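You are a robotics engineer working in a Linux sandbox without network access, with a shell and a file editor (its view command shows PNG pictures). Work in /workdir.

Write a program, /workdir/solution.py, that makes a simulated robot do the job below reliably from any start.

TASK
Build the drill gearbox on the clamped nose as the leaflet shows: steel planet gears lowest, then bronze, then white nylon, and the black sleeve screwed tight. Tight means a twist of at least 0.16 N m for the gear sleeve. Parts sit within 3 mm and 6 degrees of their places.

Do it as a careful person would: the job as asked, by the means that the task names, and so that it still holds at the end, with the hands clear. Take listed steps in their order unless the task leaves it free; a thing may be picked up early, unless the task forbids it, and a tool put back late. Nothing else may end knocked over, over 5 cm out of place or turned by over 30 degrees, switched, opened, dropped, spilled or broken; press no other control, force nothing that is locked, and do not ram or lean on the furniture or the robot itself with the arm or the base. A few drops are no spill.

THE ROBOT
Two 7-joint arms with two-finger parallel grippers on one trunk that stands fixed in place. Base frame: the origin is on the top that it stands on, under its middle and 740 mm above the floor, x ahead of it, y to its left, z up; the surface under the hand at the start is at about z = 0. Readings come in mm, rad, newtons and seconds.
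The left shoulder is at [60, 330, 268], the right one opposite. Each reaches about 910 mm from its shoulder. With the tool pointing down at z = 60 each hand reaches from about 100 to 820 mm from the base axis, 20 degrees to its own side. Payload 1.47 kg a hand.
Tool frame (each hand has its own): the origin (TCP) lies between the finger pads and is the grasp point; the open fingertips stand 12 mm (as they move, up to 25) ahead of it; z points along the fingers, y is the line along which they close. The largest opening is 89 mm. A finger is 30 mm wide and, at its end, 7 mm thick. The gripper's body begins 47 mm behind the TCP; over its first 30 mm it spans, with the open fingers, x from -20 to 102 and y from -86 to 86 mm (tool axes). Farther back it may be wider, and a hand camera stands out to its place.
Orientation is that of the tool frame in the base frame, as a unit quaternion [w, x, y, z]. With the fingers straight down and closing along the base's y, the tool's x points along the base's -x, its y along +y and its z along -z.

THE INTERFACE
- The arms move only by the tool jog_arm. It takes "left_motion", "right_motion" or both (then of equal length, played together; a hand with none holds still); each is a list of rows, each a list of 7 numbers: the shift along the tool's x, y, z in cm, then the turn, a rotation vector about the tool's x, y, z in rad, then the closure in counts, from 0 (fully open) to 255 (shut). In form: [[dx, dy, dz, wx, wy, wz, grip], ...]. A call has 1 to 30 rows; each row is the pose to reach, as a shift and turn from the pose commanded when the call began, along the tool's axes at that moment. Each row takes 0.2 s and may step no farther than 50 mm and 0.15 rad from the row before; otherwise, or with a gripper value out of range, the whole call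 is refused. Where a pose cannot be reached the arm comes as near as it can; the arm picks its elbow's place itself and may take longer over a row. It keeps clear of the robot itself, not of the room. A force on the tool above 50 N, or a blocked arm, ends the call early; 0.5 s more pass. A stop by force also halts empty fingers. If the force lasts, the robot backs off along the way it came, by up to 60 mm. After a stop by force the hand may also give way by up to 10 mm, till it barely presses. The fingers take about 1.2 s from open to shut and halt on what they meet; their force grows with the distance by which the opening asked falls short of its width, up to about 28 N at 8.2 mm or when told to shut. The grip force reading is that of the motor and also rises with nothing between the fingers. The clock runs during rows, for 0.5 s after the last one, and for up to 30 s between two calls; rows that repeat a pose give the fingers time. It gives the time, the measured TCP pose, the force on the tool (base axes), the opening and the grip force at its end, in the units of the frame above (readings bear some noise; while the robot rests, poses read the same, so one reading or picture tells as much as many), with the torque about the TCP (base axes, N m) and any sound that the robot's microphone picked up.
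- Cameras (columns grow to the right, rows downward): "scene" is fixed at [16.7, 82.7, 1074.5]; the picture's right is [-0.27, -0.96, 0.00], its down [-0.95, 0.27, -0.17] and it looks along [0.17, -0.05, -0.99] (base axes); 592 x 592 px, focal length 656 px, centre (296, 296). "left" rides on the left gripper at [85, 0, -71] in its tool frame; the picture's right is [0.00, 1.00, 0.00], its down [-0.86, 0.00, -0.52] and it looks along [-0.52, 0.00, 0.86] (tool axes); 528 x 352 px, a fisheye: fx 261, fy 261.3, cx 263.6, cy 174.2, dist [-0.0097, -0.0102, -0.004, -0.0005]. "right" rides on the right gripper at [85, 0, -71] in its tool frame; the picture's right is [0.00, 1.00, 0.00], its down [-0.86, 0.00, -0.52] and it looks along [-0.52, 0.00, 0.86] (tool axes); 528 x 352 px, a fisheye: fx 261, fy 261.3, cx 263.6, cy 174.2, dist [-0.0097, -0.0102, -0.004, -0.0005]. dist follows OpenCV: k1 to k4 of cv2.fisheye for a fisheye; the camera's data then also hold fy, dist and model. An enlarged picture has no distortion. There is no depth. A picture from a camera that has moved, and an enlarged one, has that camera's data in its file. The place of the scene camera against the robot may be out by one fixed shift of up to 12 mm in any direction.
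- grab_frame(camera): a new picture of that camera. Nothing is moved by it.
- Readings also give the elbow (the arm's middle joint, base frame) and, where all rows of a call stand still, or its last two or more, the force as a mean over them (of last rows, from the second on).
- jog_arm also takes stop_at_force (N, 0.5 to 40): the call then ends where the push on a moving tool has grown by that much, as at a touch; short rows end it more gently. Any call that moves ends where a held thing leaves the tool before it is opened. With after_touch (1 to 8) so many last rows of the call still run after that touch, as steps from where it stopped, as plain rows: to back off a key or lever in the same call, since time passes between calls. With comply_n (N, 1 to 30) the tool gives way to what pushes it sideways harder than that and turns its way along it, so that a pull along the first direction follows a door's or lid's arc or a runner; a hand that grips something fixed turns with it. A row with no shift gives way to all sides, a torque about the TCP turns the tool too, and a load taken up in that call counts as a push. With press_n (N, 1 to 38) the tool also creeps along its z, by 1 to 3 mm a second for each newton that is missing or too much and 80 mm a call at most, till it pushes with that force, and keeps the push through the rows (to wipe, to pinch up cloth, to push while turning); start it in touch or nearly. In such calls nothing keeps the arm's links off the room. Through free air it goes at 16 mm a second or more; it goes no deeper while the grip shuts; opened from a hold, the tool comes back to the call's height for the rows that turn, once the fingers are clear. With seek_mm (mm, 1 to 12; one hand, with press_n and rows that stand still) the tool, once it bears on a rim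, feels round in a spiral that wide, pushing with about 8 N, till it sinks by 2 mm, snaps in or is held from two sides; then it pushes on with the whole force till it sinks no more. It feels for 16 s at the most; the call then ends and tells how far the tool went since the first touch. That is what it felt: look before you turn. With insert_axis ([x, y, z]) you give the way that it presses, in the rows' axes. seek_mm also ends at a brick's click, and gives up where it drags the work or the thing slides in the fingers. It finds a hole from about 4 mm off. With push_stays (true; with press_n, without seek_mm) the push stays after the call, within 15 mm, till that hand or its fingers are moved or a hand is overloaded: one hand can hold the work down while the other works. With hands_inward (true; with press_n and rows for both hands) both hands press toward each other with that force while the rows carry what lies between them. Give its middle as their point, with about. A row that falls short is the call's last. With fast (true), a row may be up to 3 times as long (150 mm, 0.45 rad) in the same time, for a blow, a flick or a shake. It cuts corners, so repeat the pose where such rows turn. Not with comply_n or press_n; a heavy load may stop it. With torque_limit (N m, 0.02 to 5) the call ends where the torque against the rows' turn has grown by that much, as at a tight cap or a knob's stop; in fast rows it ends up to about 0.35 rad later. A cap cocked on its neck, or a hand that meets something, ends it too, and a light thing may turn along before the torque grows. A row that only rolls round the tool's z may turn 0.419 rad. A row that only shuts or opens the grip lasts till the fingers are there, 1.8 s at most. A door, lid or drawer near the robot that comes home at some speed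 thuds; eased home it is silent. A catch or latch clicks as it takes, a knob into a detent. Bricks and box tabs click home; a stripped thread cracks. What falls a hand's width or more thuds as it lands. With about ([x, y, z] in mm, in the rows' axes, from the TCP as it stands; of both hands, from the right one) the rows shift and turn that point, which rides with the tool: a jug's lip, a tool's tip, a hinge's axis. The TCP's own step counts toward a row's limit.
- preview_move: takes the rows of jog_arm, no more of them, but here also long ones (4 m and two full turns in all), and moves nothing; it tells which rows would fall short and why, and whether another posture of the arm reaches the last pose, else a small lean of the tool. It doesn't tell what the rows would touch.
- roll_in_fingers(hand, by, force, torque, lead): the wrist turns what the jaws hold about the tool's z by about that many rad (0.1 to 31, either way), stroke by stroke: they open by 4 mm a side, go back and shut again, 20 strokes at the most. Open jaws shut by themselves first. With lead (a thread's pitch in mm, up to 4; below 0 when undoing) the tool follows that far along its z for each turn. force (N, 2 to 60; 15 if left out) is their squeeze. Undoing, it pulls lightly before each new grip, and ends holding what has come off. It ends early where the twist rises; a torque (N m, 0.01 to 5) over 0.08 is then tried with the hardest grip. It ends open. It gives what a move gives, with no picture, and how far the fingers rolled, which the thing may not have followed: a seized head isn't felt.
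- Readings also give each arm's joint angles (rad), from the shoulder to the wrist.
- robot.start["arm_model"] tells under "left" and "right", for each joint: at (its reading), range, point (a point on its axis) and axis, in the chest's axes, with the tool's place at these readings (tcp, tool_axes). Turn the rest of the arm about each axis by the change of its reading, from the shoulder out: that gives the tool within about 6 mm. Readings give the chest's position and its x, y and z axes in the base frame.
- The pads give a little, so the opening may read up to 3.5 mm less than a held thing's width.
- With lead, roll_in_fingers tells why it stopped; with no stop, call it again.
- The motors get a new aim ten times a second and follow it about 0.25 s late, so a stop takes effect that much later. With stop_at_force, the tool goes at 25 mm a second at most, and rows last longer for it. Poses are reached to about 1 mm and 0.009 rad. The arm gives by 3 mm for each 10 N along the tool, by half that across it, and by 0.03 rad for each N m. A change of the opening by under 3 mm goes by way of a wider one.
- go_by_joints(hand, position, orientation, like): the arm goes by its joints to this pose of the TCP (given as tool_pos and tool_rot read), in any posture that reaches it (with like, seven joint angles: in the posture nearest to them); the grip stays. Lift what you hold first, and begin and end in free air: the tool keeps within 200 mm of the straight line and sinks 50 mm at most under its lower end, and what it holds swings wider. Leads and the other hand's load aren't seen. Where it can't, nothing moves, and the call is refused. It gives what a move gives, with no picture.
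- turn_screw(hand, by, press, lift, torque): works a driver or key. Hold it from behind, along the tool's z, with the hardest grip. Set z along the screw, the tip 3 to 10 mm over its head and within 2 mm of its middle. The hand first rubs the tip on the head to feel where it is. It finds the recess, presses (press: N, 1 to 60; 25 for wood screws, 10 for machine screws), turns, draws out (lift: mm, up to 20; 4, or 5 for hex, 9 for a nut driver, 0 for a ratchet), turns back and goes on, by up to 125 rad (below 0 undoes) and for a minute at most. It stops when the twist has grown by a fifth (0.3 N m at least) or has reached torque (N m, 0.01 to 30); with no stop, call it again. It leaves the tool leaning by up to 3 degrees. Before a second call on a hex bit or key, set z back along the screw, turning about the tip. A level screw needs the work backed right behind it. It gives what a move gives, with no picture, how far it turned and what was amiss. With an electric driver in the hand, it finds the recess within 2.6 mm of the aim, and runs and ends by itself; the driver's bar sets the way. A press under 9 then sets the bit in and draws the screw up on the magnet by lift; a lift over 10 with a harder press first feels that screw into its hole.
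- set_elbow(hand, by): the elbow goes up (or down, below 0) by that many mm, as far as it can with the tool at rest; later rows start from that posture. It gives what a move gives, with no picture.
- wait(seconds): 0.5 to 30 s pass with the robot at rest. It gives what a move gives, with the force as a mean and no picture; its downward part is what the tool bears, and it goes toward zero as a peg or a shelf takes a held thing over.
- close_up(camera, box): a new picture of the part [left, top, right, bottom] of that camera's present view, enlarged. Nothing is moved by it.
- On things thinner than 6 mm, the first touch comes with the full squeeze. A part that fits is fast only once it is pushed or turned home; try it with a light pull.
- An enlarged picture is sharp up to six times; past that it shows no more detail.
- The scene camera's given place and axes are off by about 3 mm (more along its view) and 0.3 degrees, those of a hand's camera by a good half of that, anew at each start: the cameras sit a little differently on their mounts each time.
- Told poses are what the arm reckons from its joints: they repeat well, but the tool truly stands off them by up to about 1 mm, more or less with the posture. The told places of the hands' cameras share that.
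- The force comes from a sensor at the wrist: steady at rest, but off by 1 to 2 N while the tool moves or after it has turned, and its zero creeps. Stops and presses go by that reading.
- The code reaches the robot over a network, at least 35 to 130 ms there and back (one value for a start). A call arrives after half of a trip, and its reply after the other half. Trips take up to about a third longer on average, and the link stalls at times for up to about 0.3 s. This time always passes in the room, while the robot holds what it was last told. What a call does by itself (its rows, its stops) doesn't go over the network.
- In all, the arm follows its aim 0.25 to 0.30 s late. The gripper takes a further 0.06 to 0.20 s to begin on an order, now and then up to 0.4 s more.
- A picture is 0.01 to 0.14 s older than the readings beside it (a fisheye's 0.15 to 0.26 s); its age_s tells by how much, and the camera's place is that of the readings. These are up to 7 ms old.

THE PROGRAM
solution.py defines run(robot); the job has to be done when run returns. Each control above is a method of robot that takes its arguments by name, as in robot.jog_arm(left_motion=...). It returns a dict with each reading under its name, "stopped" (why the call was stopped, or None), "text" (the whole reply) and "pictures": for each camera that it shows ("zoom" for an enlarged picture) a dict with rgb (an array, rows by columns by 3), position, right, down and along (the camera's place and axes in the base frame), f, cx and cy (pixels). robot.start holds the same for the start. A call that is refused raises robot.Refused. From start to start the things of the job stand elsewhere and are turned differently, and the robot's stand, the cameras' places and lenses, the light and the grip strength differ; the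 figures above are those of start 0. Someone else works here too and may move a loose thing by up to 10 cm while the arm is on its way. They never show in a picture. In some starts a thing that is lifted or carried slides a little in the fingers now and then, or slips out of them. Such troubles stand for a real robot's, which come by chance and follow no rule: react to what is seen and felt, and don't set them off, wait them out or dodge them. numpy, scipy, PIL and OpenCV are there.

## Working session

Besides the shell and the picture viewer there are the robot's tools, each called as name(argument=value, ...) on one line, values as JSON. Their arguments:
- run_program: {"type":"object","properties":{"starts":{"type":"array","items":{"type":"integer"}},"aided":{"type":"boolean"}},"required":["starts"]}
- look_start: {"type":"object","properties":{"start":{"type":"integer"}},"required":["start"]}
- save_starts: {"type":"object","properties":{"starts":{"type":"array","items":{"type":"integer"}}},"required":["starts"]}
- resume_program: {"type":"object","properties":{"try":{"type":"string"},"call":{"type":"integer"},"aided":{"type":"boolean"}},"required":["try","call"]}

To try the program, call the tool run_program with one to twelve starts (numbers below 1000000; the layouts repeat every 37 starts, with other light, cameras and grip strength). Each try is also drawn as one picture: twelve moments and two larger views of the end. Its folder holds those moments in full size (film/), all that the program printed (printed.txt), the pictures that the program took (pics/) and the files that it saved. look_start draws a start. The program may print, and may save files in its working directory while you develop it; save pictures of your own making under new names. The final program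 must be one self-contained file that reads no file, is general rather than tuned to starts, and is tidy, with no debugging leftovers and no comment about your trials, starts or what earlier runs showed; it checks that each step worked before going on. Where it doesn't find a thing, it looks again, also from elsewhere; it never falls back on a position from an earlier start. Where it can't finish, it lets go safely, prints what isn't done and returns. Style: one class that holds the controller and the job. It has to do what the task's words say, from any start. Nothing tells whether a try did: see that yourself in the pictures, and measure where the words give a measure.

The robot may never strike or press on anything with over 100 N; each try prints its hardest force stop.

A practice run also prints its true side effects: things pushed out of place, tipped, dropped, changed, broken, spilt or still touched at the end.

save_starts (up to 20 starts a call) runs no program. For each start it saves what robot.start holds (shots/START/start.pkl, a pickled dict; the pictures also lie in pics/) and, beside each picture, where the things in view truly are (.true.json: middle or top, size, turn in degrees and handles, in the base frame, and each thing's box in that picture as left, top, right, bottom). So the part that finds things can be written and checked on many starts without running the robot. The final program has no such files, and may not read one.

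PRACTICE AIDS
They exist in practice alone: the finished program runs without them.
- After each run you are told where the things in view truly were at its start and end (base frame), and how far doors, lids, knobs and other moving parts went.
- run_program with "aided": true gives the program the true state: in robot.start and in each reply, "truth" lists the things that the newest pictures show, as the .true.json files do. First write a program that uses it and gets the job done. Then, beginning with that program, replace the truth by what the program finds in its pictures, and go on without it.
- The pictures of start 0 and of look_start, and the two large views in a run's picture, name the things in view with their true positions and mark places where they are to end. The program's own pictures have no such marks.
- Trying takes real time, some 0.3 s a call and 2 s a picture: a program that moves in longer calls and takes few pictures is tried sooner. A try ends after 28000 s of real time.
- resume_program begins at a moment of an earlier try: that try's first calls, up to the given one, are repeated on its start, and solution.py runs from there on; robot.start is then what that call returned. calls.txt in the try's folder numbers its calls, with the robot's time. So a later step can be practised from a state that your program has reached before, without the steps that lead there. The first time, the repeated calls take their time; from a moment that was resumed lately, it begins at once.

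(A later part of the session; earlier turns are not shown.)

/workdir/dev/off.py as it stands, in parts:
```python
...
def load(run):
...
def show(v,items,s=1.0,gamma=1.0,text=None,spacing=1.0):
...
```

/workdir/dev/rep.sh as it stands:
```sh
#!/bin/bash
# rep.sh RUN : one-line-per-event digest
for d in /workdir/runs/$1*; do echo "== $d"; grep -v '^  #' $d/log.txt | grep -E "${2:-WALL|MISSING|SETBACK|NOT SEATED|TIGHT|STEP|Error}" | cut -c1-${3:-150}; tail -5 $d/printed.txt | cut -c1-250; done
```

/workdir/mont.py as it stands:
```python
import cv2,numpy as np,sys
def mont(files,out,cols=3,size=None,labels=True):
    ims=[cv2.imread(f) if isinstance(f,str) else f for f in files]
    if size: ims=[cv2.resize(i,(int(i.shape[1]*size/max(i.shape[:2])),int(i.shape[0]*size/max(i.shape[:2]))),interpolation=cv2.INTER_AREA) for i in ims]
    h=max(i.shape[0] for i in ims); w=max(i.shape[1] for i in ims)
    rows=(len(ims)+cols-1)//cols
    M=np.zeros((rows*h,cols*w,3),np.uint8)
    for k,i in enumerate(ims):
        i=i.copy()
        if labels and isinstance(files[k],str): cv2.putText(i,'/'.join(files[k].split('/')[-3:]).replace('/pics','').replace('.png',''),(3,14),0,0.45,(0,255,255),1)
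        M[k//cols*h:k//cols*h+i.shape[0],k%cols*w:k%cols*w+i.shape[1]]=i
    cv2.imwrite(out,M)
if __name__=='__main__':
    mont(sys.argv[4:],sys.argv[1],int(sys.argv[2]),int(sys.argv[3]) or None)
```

```bash
cd /workdir; dev/rep.sh 031 "WALL|MISSING|took" 110 | grep -v Trying; grep -v '^  #' runs/031_start26/log.txt | grep -v FOUND| cut -c1-200 | head -60
```

```text
== /workdir/runs/031_start2
WALL 03:53:39
MISSING ['carrier'] total 155 mount {'left': array([-1.24, -0.82, -1.53]), 'right': array([ 3.57, -2.93, -2.16
MISSING [] total 231 mount {'left': array([-1.24, -0.82, -1.53]), 'right': array([ 3.57, -2.93, -2.16])} offse
took 23 total 253 clock 273 {'jog_arm': 159, 'close_up': 39}
took 31 total 284 clock 300 {'jog_arm': 182, 'close_up': 43}
took 22 total 306 clock 321 {'jog_arm': 200, 'close_up': 45}
took 66 total 371 clock 374 {'jog_arm': 240, 'close_up': 50}
took 18 total 390 clock 393 {'jog_arm': 254, 'close_up': 52}
took 18 total 407 clock 412 {'jog_arm': 268, 'close_up': 55}
took 26 total 433 clock 437 {'jog_arm': 287, 'close_up': 57}
took 36 total 469 clock 472 {'jog_arm': 315, 'close_up': 60}
took 19 total 488 clock 494 {'jog_arm': 330, 'close_up': 62}
took 19 total 507 clock 514 {'jog_arm': 345, 'close_up': 65}
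MISSING [] total 537 mount {'left': array([-1.24, -0.82, -1.53]), 'right': array([ 3.57, -2.93, -2.16])} offse
took 58 total 565 clock 576 {'jog_arm': 382, 'close_up': 70}
MISSING ['gear'] total 916 mount {'left': array([-1.24, -0.82, -1.53]), 'right': array([ 3.57, -2.93, -2.16])}
MISSING ['gear'] total 977 mount {'left': array([-1.24, -0.82, -1.53]), 'right': array([ 3.57, -2.93, -2.16])}
MISSING [] total 1002 mount {'left': array([-1.24, -0.82, -1.53]), 'right': array([ 3.57, -2.93, -2.16])} offs
took 506 total 1071 clock 1014 {'jog_arm': 634, 'close_up': 99}
Not done (too many tries failed): nylon gear, ring, washer, motor, sleeve, tightening the sleeve.
== /workdir/runs/031_start26
WALL 03:53:38
MISSING ['carrier', 'gear'] total 158 mount {'left': array([ 2.59, -0.06, -1.71]), 'right': array([ 0.97, -0.6
MISSING ['carrier'] total 264 mount {'left': array([ 2.59, -0.06, -1.71]), 'right': array([ 0.97, -0.69, -1.22
MISSING ['carrier'] total 304 mount {'left': array([ 2.59, -0.06, -1.71]), 'right': array([ 0.97, -0.69, -1.22
took 89 total 353 clock 366 {'jog_arm': 220, 'close_up': 45}
took 31 total 385 clock 382 {'jog_arm': 231, 'close_up': 46}
    self.go(hand, goal, width)
    ~~~~~~~^^^^^^^^^^^^^^^^^^^
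  File "solution.py", line 774, in go
    raise Setback("there is no free way for the hand")
RuntimeError: there is no free way for the hand
== /workdir/runs/031_start3
WALL 03:53:38
MISSING ['gear'] total 140 mount {'left': array([ 1.8 ,  0.38, -0.94]), 'right': array([-0.97, -0.93, -0.68])}
MISSING ['gear'] total 213 mount {'left': array([ 1.8 ,  0.38, -0.94]), 'right': array([-0.97, -0.93, -0.68])}
took 21 total 234 clock 261 {'jog_arm': 156, 'close_up': 40}
MISSING [] total 246 mount {'left': array([ 1.8 ,  0.38, -0.94]), 'right': array([-0.97, -0.93, -0.68])} offse
took 49 total 283 clock 310 {'jog_arm': 188, 'close_up': 45}
took 27 total 310 clock 334 {'jog_arm': 208, 'close_up': 48}
took 71 total 380 clock 334 {'jog_arm': 208, 'close_up': 48}
Not done (too many tries failed): steel gear, carrier, bronze gear, bronze gear, bronze gear, carrier, nylon gear, nylon gear, nylon gear, ring, washer, motor, sleeve, tightening the sleeve.
== /workdir/runs/031_start7
WALL 03:53:36
MISSING [] total 145 mount {'left': array([0.62, 0.26, 2.4 ]), 'right': array([ 1.73,  1.86, -2.22])} offset {
took 61 total 206 clock 203 {'jog_arm': 128, 'close_up': 31}
took 45 total 251 clock 250 {'jog_arm': 160, 'close_up': 34}
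took 28 total 278 clock 274 {'jog_arm': 179, 'close_up': 37}
took 31 total 309 clock 302 {'jog_arm': 201, 'close_up': 39}
took 34 total 343 clock 312 {'jog_arm': 207, 'close_up': 40}
    self.go(hand, goal, width)
    ~~~~~~~^^^^^^^^^^^^^^^^^^^
  File "solution.py", line 774, in go
    raise Setback("there is no free way for the hand")
RuntimeError: there is no free way for the hand
WALL 03:53:38
MISSING ['carrier', 'gear'] total 158 mount {'left': array([ 2.59, -0.06, -1.71]), 'right': array([ 0.97, -0.69, -1.22])} offset {'left': array([0.1 , 0.78, 0.  ]), 'right': array([-0.1 , -0.78,  0.  
MISSING ['carrier'] total 264 mount {'left': array([ 2.59, -0.06, -1.71]), 'right': array([ 0.97, -0.69, -1.22])} offset {'left': array([0.1 , 0.78, 0.  ]), 'right': array([-0.1 , -0.78,  0.  ])}
DUMP s00 100
STEP ('spindle', None)
plan spindle [315.2 33.3 0.1|tilt 1.2 yaw 43] 0.3s ('left', 'cost 0.41', '[314.7 34.5 60.4|tilt 1.2 yaw 60]', 47.0)
refit spindle [315.2 33.3 0.1|tilt 1.2 yaw 43] -> [315.1 34.4 0.1|tilt 0.2 yaw 41] 0.71
plan spindle [315.1 34.4 0.1|tilt 0.2 yaw 41] 0.3s ('left', 'cost 0.28', '[315.2 34.6 60.4|tilt 0.2 yaw 60]', 47.0)
SETBACK the spindle slipped out
MISSING ['carrier'] total 304 mount {'left': array([ 2.59, -0.06, -1.71]), 'right': array([ 0.97, -0.69, -1.22])} offset {'left': array([0.1 , 0.78, 0.  ]), 'right': array([-0.1 , -0.78,  0.  ])}
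plan spindle [308.7 7.9 5.5|tilt 71.1 yaw -84] 9.0s ('left', 'cost 1.60', '[272.1 0.4 38.2|tilt 11.1 yaw 12]', 47.0)
refit spindle [308.7 7.9 5.5|tilt 71.1 yaw -84] -> [308.5 7.5 4.9|tilt 70.7 yaw -84] 0.76
plan spindle [308.5 7.5 4.9|tilt 70.7 yaw -84] 8.1s ('left', 'cost 1.49', '[272.1 0.3 37.9|tilt 10.7 yaw 11]', 47.0)
held spindle [32.9 -0.5 37.5|tilt 119.8 yaw 99] 0.60
sight nose [219.3 -21.6 0.3|tilt 0.2 yaw -1] 0.70
insert spindle release 23.071428571428573 height 22.72 [32.9 -0.5 37.5|tilt 119.8 yaw 99]
VERIFY spindle [219.6 -21.0 22.8|tilt 0.9 yaw 57] seat [219.3 -21.6 22.6|tilt 0.0 yaw 0] off 1.13 0.84
took 89 total 353 clock 366 {'jog_arm': 220, 'close_up': 45}
DUMP s01 132
STEP ('gear', 'steel')
plan gear [78.6 15.6 0.1|tilt 0.5 yaw 15] 0.7s ('left', 'cost 3.63', '[85.9 17.5 30.3|tilt 45.5 yaw -165]', 23.0)
refit gear [78.6 15.6 0.1|tilt 0.5 yaw 15] -> [78.6 15.5 0.1|tilt 0.0 yaw 15] 0.97
refit ring [151.8 23.9 0.2|tilt 0.4 yaw 4] -> [152.2 24.0 0.1|tilt 0.2 yaw 7] 0.79
plan gear [78.6 15.5 0.1|tilt 0.0 yaw 15] 0.7s ('left', 'cost 3.32', '[85.7 17.4 30.4|tilt 45.0 yaw -165]', 23.0)
SETBACK there is no free way for the hand
SETBACK there is no free way for the hand
SETBACK there is no free way for the hand
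SETBACK there is no free way for the hand
SETBACK there is no free way for the hand
SETBACK there is no free way for the hand
SETBACK there is no free way for the hand
SETBACK there is no free way for the hand
SETBACK there is no free way for the hand
SETBACK there is no free way for the hand
took 31 total 385 clock 382 {'jog_arm': 231, 'close_up': 46}
```

```bash
cd /workdir && awk '/DUMP s10/,0' runs/031_start2/log.txt | cut -c1-210 | sed 's/F \[.*Tz/Tz/' | grep -v "^  #.* n[0-9]* .*q3 [-0-9.]* $" | head -120
```

```text
DUMP s10 244
STEP ('gear', 'nylon')
plan gear [133.4 -104.6 0.0|tilt 0.3 yaw 15] 3.3s ('right', 'cost 0.44', '[128.3 -107.6 28.6|tilt 0.3 yaw 30]', 23.0)
refit gear [133.4 -104.6 0.0|tilt 0.3 yaw 15] -> [132.9 -103.6 0.1|tilt 0.1 yaw 15] 0.98
plan gear [132.9 -103.6 0.1|tilt 0.1 yaw 15] 3.1s ('right', 'cost 0.44', '[127.7 -106.6 28.7|tilt 0.1 yaw 30]', 23.0)
  #251 jog_ r n21 1.6s [159.8 -97.2 109.1|tilt 0.2 yaw -6] Tz 0.0 w 0.0 22.6 q3 0.04 ['stopped in row 7 : the held thing left the tool; the commanded pose is now the measured one']
SETBACK the hand was stopped on its way (stopped in row 7 (right hand): the held thing left the tool; the commanded pose is now the measured one)
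FOUND gear [151.1 -94.6 7.5|tilt 90.4 yaw 30] (0.7860640250067243, 0.75, 259) [[-0.58, 1.41, 0.95]]
MISSING [] total 537 mount {'left': array([-1.24, -0.82, -1.53]), 'right': array([ 3.57, -2.93, -2.16])} offset {'left': array([0.12, 0.84, 0.  ]), 'right': array([-0.12, -0.84,  0.  ])}
plan gear [347.0 -122.2 0.0|tilt 0.1 yaw 3] 3.4s ('left', 'cost 0.24', '[342.8 -118.0 28.6|tilt 0.1 yaw -45]', 23.0)
refit gear [347.0 -122.2 0.0|tilt 0.1 yaw 3] -> [347.0 -120.1 0.1|tilt 0.1 yaw 3] 0.95
plan gear [347.0 -120.1 0.1|tilt 0.1 yaw 3] 3.5s ('left', 'cost 0.28', '[342.8 -115.9 28.7|tilt 0.1 yaw -45]', 23.0)
held gear [6.3 0.0 27.5|tilt 179.4 yaw -69] 0.73
sight carrier [219.5 -119.5 79.9|tilt 0.2 yaw 105] 0.70
insert gear release 2.5 height 1.13 [6.3 0.0 27.5|tilt 179.4 yaw -69]
VERIFY gear [215.1 -107.5 92.8|tilt 0.1 yaw 11] seat [216.1 -106.9 92.8|tilt 0.0 yaw 0] off 1.18 0.90
took 58 total 565 clock 576 {'jog_arm': 382, 'close_up': 70}
DUMP s11 272
STEP ('gear', 'nylon')
plan gear [151.1 -94.6 7.5|tilt 90.4 yaw 30] 0.7s None
plan gear [151.1 -94.6 7.5|tilt 90.4 yaw 30] 1.8s None
plan gear [151.1 -94.6 7.5|tilt 90.4 yaw 30] 0.9s ('left', 'cost 0.87', '[141.3 -103.0 29.2|tilt 0.4 yaw -139]', 23.0)
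refit gear [151.1 -94.6 7.5|tilt 90.4 yaw 30] -> [147.2 -97.4 16.4|tilt 91.8 yaw 43] 0.68
plan gear [147.2 -97.4 16.4|tilt 91.8 yaw 43] 1.3s ('left', 'cost 0.68', '[141.5 -102.3 38.0|tilt 1.8 yaw -140]', 23.0)
SETBACK the fingers didn't close on the gear
plan gear [147.2 -97.4 16.4|tilt 91.8 yaw 43] 7.5s ('right', 'cost 3.53', '[127.5 -100.2 34.5|tilt 53.8 yaw 68]', 23.0)
SETBACK there is no free way for the hand
plan gear [147.2 -97.4 16.4|tilt 91.8 yaw 43] 7.9s None
plan gear [147.2 -97.4 16.4|tilt 91.8 yaw 43] 11.2s ('right', 'cost 3.09', '[127.9 -107.5 34.0|tilt 22.4 yaw -136]', 23.0)
refit gear [147.2 -97.4 16.4|tilt 91.8 yaw 43] -> [140.0 -96.0 14.9|tilt 88.9 yaw -170] 0.65
plan gear [140.0 -96.0 14.9|tilt 88.9 yaw -170] 11.4s ('right', 'cost 2.48', '[122.7 -102.0 34.2|tilt 45.9 yaw -131]', 23.0)
refit gear [140.0 -96.0 14.9|tilt 88.9 yaw -170] -> [149.0 -90.3 7.3|tilt 79.6 yaw -156] 0.45
plan gear [149.0 -90.3 7.3|tilt 79.6 yaw -156] 7.7s ('right', 'cost 2.48', '[134.6 -99.2 29.5|tilt 4.6 yaw -148]', 23.0)
refit gear [149.0 -90.3 7.3|tilt 79.6 yaw -156] -> [144.4 -93.4 13.4|tilt 88.0 yaw -170] 0.60
plan gear [144.4 -93.4 13.4|tilt 88.0 yaw -170] 8.4s ('right', 'cost 2.93', '[125.7 -100.4 34.2|tilt 59.2 yaw 59]', 23.0)
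refit gear [144.4 -93.4 13.4|tilt 88.0 yaw -170] -> [142.4 -90.8 17.8|tilt 92.0 yaw 61] 0.69
plan gear [142.4 -90.8 17.8|tilt 92.0 yaw 61] 12.2s ('right', 'cost 2.50', '[124.6 -97.5 35.4|tilt 35.0 yaw 44]', 23.0)
SETBACK the gear looks different each time
plan gear [142.4 -90.8 17.8|tilt 92.0 yaw 61] 10.6s ('right', 'cost 2.97', '[124.3 -97.5 36.1|tilt 48.8 yaw 51]', 23.0)
refit gear [142.4 -90.8 17.8|tilt 92.0 yaw 61] -> [144.6 -89.0 17.9|tilt 97.0 yaw 62] 0.62
plan gear [144.6 -89.0 17.9|tilt 97.0 yaw 62] 9.8s ('right', 'cost 3.15', '[125.5 -97.1 34.5|tilt 53.8 yaw 53]', 23.0)
SETBACK the fingers didn't close on the gear
plan gear [144.6 -89.0 17.9|tilt 97.0 yaw 62] 11.4s None
plan gear [144.6 -89.0 17.9|tilt 97.0 yaw 62] 12.7s ('right', 'cost 2.65', '[125.9 -97.0 33.8|tilt 39.7 yaw 46]', 23.0)
refit gear [144.6 -89.0 17.9|tilt 97.0 yaw 62] -> [145.6 -87.9 19.2|tilt 96.3 yaw 64] 0.81
plan gear [145.6 -87.9 19.2|tilt 96.3 yaw 64] 10.2s ('right', 'cost 2.46', '[127.0 -95.7 35.4|tilt 39.1 yaw 46]', 23.0)
SETBACK the fingers didn't close on the gear
plan gear [145.6 -87.9 19.2|tilt 96.3 yaw 64] 7.2s None
plan gear [145.6 -87.9 19.2|tilt 96.3 yaw 64] 8.6s ('right', 'cost 3.06', '[127.0 -95.7 35.4|tilt 39.1 yaw -134]', 23.0)
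SETBACK there is no free way for the hand
plan gear [145.6 -87.9 19.2|tilt 96.3 yaw 64] 6.1s None
plan gear [145.6 -87.9 19.2|tilt 96.3 yaw 64] 8.2s ('left', 'cost 3.20', '[127.0 -95.7 35.4|tilt 39.1 yaw -134]', 23.0)
SETBACK there is no free way for the hand
plan gear [145.6 -87.9 19.2|tilt 96.3 yaw 64] 3.8s None
plan gear [145.6 -87.9 19.2|tilt 96.3 yaw 64] 6.9s ('right', 'cost 3.30', '[124.7 -97.4 35.0|tilt 26.0 yaw -139]', 23.0)
refit gear [145.6 -87.9 19.2|tilt 96.3 yaw 64] -> [143.4 -91.3 15.9|tilt 92.9 yaw 74] 0.25
SETBACK the gear isn't where it was
MISSING ['gear'] total 916 mount {'left': array([-1.24, -0.82, -1.53]), 'right': array([ 3.57, -2.93, -2.16])} offset {'left': array([0.12, 0.84, 0.  ]), 'right': array([-0.12, -0.84,  0.  ])}
MISSING ['gear'] total 977 mount {'left': array([-1.24, -0.82, -1.53]), 'right': array([ 3.57, -2.93, -2.16])} offset {'left': array([0.12, 0.84, 0.  ]), 'right': array([-0.12, -0.84,  0.  ])}
FOUND gear [151.0 -94.9 7.4|tilt 88.7 yaw -137] (0.7377192845283059, 0.6, 371) []
MISSING [] total 1002 mount {'left': array([-1.24, -0.82, -1.53]), 'right': array([ 3.57, -2.93, -2.16])} offset {'left': array([0.12, 0.84, 0.  ]), 'right': array([-0.12, -0.84,  0.  ])}
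plan gear [151.0 -94.9 7.4|tilt 88.7 yaw -137] 0.7s None
plan gear [151.0 -94.9 7.4|tilt 88.7 yaw -137] 1.9s None
plan gear [151.0 -94.9 7.4|tilt 88.7 yaw -137] 0.7s ('right', 'cost 0.97', '[141.3 -102.5 29.5|tilt 1.3 yaw 38]', 23.0)
refit gear [151.0 -94.9 7.4|tilt 88.7 yaw -137] -> [153.3 -87.2 16.0|tilt 88.4 yaw -74] 0.70
plan gear [153.3 -87.2 16.0|tilt 88.4 yaw -74] 0.8s ('right', 'cost 0.82', '[143.3 -94.1 38.2|tilt 1.6 yaw 35]', 23.0)
SETBACK the fingers didn't close on the gear
plan gear [153.3 -87.2 16.0|tilt 88.4 yaw -74] 13.0s ('right', 'cost 2.80', '[136.1 -92.9 35.5|tilt 45.4 yaw 49]', 23.0)
refit gear [153.3 -87.2 16.0|tilt 88.4 yaw -74] -> [145.0 -86.5 16.2|tilt 96.8 yaw 14] 0.86
plan gear [145.0 -86.5 16.2|tilt 96.8 yaw 14] 11.0s ('right', 'cost 3.14', '[125.5 -93.6 32.9|tilt 53.5 yaw 51]', 23.0)
SETBACK the fingers didn't close on the gear
took 506 total 1071 clock 1014 {'jog_arm': 634, 'close_up': 99}
```

```bash
cd /workdir && awk '/DUMP s00/,/SETBACK/' runs/031_start26/log.txt | cut -c1-250; awk '/DUMP s10/,/SETBACK/' runs/031_start2/log.txt | cut -c1-250;  cat tools_truth.py; python3 -c "
import json;d=json.load(open('shots/17/pics/000_scene.true.json'));print(json.dumps(d)[:1500])"
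```

```text
DUMP s00 100
STEP ('spindle', None)
plan spindle [315.2 33.3 0.1|tilt 1.2 yaw 43] 0.3s ('left', 'cost 0.41', '[314.7 34.5 60.4|tilt 1.2 yaw 60]', 47.0)
  #101 jog_ l n17 6.6s [313.8 35.5 107.0|tilt 1.3 yaw 60] F [-4.1, -3.7, -3.0] Tz 0.03 w 47.2 0.0 q3 0.86 
refit spindle [315.2 33.3 0.1|tilt 1.2 yaw 43] -> [315.1 34.4 0.1|tilt 0.2 yaw 41] 0.71
plan spindle [315.1 34.4 0.1|tilt 0.2 yaw 41] 0.3s ('left', 'cost 0.28', '[315.2 34.6 60.4|tilt 0.2 yaw 60]', 47.0)
  #103 jog_ l n2 1.1s [314.9 34.8 83.7|tilt 0.5 yaw 60] F [-4.3, -4.1, -2.6] Tz 0.01 w 47.2 0.0 q3 0.89 
  #104 jog_ l n6 1.1s [314.7 35.1 60.5|tilt 0.5 yaw 60] F [-0.1, 0.3, 0.1] Tz 0.01 w 47.2 0.1 q3 0.87 
  #105 jog_ l n1 1.1s [314.7 35.1 60.6|tilt 0.5 yaw 60] F [-0.1, 0.2, 0.4] Tz 0.0 w 37.2 28.2 q3 0.87 
  #106 jog_ l n6 1.6s [315.2 35.1 117.3|tilt 0.4 yaw 60] F [-0.2, 0.3, -0.2] Tz 0.0 w 0.0 7.1 q3 0.86 
SETBACK the spindle slipped out
DUMP s10 244
STEP ('gear', 'nylon')
plan gear [133.4 -104.6 0.0|tilt 0.3 yaw 15] 3.3s ('right', 'cost 0.44', '[128.3 -107.6 28.6|tilt 0.3 yaw 30]', 23.0)
  #245 jog_ r n11 3.7s [128.1 -108.0 64.3|tilt 0.6 yaw 30] F [-0.2, 0.1, -0.2] Tz 0.0 w 23.7 0.1 q3 -0.07 
refit gear [133.4 -104.6 0.0|tilt 0.3 yaw 15] -> [132.9 -103.6 0.1|tilt 0.1 yaw 15] 0.98
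plan gear [132.9 -103.6 0.1|tilt 0.1 yaw 15] 3.1s ('right', 'cost 0.44', '[127.7 -106.6 28.7|tilt 0.1 yaw 30]', 23.0)
  #247 jog_ r n2 1.8s [127.1 -106.5 40.4|tilt 0.1 yaw 30] F [0.0, 0.0, -0.3] Tz 0.0 w 23.7 0.2 q3 -0.05 
  #248 jog_ r n4 0.7s [127.8 -106.5 28.4|tilt 0.1 yaw 30] F [0.1, 0.0, 0.0] Tz -0.01 w 23.7 0.0 q3 -0.06 
  #249 jog_ r n1 1.2s [127.7 -106.6 28.3|tilt 0.1 yaw 30] F [0.0, 0.0, -0.1] Tz 0.0 w 14.1 27.7 q3 -0.06 
  #250 jog_ r n5 1.3s [127.9 -106.8 74.1|tilt 0.1 yaw 30] F [0.0, 0.1, -0.1] Tz 0.0 w 14.1 27.3 q3 -0.07 
  #251 jog_ r n21 1.6s [159.8 -97.2 109.1|tilt 0.2 yaw -6] F [-0.1, -0.2, 0.0] Tz 0.0 w 0.0 22.6 q3 0.04 ['stopped in row 7 : the held thing left the tool; the commanded pose is now the measured one']
SETBACK the hand was stopped on its way (stopped in row 7 (right hand): the held thing left the tool; the commanded pose is now the measured one)
import json,glob,numpy as np
def truth(i):
    out=[]
    for f in sorted(glob.glob(f'/workdir/shots/{i}/pics/*.true.json')):
        for t in json.load(open(f))['things']:
            if not any(o['name']==t['name'] and o['centre']==t['centre'] for o in out): out.append(t)
    return out
if __name__=='__main__':
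  for i in range(37):
    T=truth(i)
    print('==',i,len(T))
    for t in T:
        if 'planet gear' in t['name'] and t['tilt']==0 and t['centre'][2]==5: continue
        print('   ',t['name'],t['centre'],'yaw',t['yaw'],'tilt',t['tilt'],t['foot_top_z'],[k for k in t if k not in('name','centre','size','yaw','tilt','foot_top_z','box')] or '')
{"time_s": 0.0, "things": [{"name": "output spindle", "centre": [400.0, -80.0, 13.0], "size": [38.0, 38.0, 53.0], "yaw": -154.0, "tilt": 72, "foot_top_z": [-20.0, 47.0], "box": [337, 186, 379, 214]}, {"name": "steel planet gear", "centre": [269.0, 187.0, 5.0], "size": [14.0, 13.0, 9.0], "yaw": -154.0, "tilt": 0, "foot_top_z": [0.0, 9.0], "box": [137, 252, 150, 265]}, {"name": "steel planet gear", "centre": [487.0, 174.0, 5.0], "size": [14.0, 13.0, 9.0], "yaw": -104.0, "tilt": 0, "foot_top_z": [0.0, 9.0], "box": [186, 111, 198, 123]}, {"name": "steel planet gear", "centre": [366.0, -15.0, 5.0], "size": [14.0, 13.0, 9.0], "yaw": -49.0, "tilt": 0, "foot_top_z": [0.0, 9.0], "box": [301, 214, 313, 227]}, {"name": "planet carrier", "centre": [379.0, -264.0, 11.0], "size": [38.0, 38.0, 21.0], "yaw": 104.0, "tilt": 32, "foot_top_z": [-9.0, 32.0], "box": [482, 230, 504, 258]}, {"name": "bronze planet gear", "centre": [-46.0, 71.0, 5.0], "size": [14.0, 13.0, 9.0], "yaw": 57.0, "tilt": 0, "foot_top_z": [0.0, 9.0], "box": [164, 511, 178, 525]}, {"name": "bronze planet gear", "centre": [385.0, 137.0, 5.0], "size": [14.0, 13.0, 9.0], "yaw": -59.0, "tilt": 0, "foot_top_z": [0.0, 9.0], "box": [195, 181, 207, 193]}, {"name": "bronze planet gear", "centre": [178.0, 55.0, 5.0], "size": [14.0, 13.0, 9.0], "yaw": -86.0, "tilt": 0, "foot_top_z": [0.0, 9.0], "box": [219, 337, 232, 350]}, {"name": "planet carrier", "centre": [159.0, -256.0, 11.0], "size":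 [38.0, 38.0, 21.0], "yaw": -157.0, "tilt": 1
```

```bash
cd /workdir && cat > dev/v1.py <<'E'
from off import *
V=load(sys.argv[1]); ns=[n for n in V if int(sys.argv[2])<=n<=int(sys.argv[3])]
print(ns)
ims=[cv2.resize(show(V[n],[]),(400,400)) for n in ns[:12]]
while len(ims)%4: ims.append(0*ims[0])
cv2.imwrite('/tmp/o.png',np.vstack([np.hstack(ims[i:i+4]) for i in range(0,len(ims),4)]))
E
cd dev && python3 v1.py 031_start2 252 335
```

```text
[253, 255, 259, 261, 267, 272, 274, 284, 286, 288, 291, 293, 300, 310, 312, 314, 316, 318, 320, 322, 324, 326, 328, 330, 332, 334]
```

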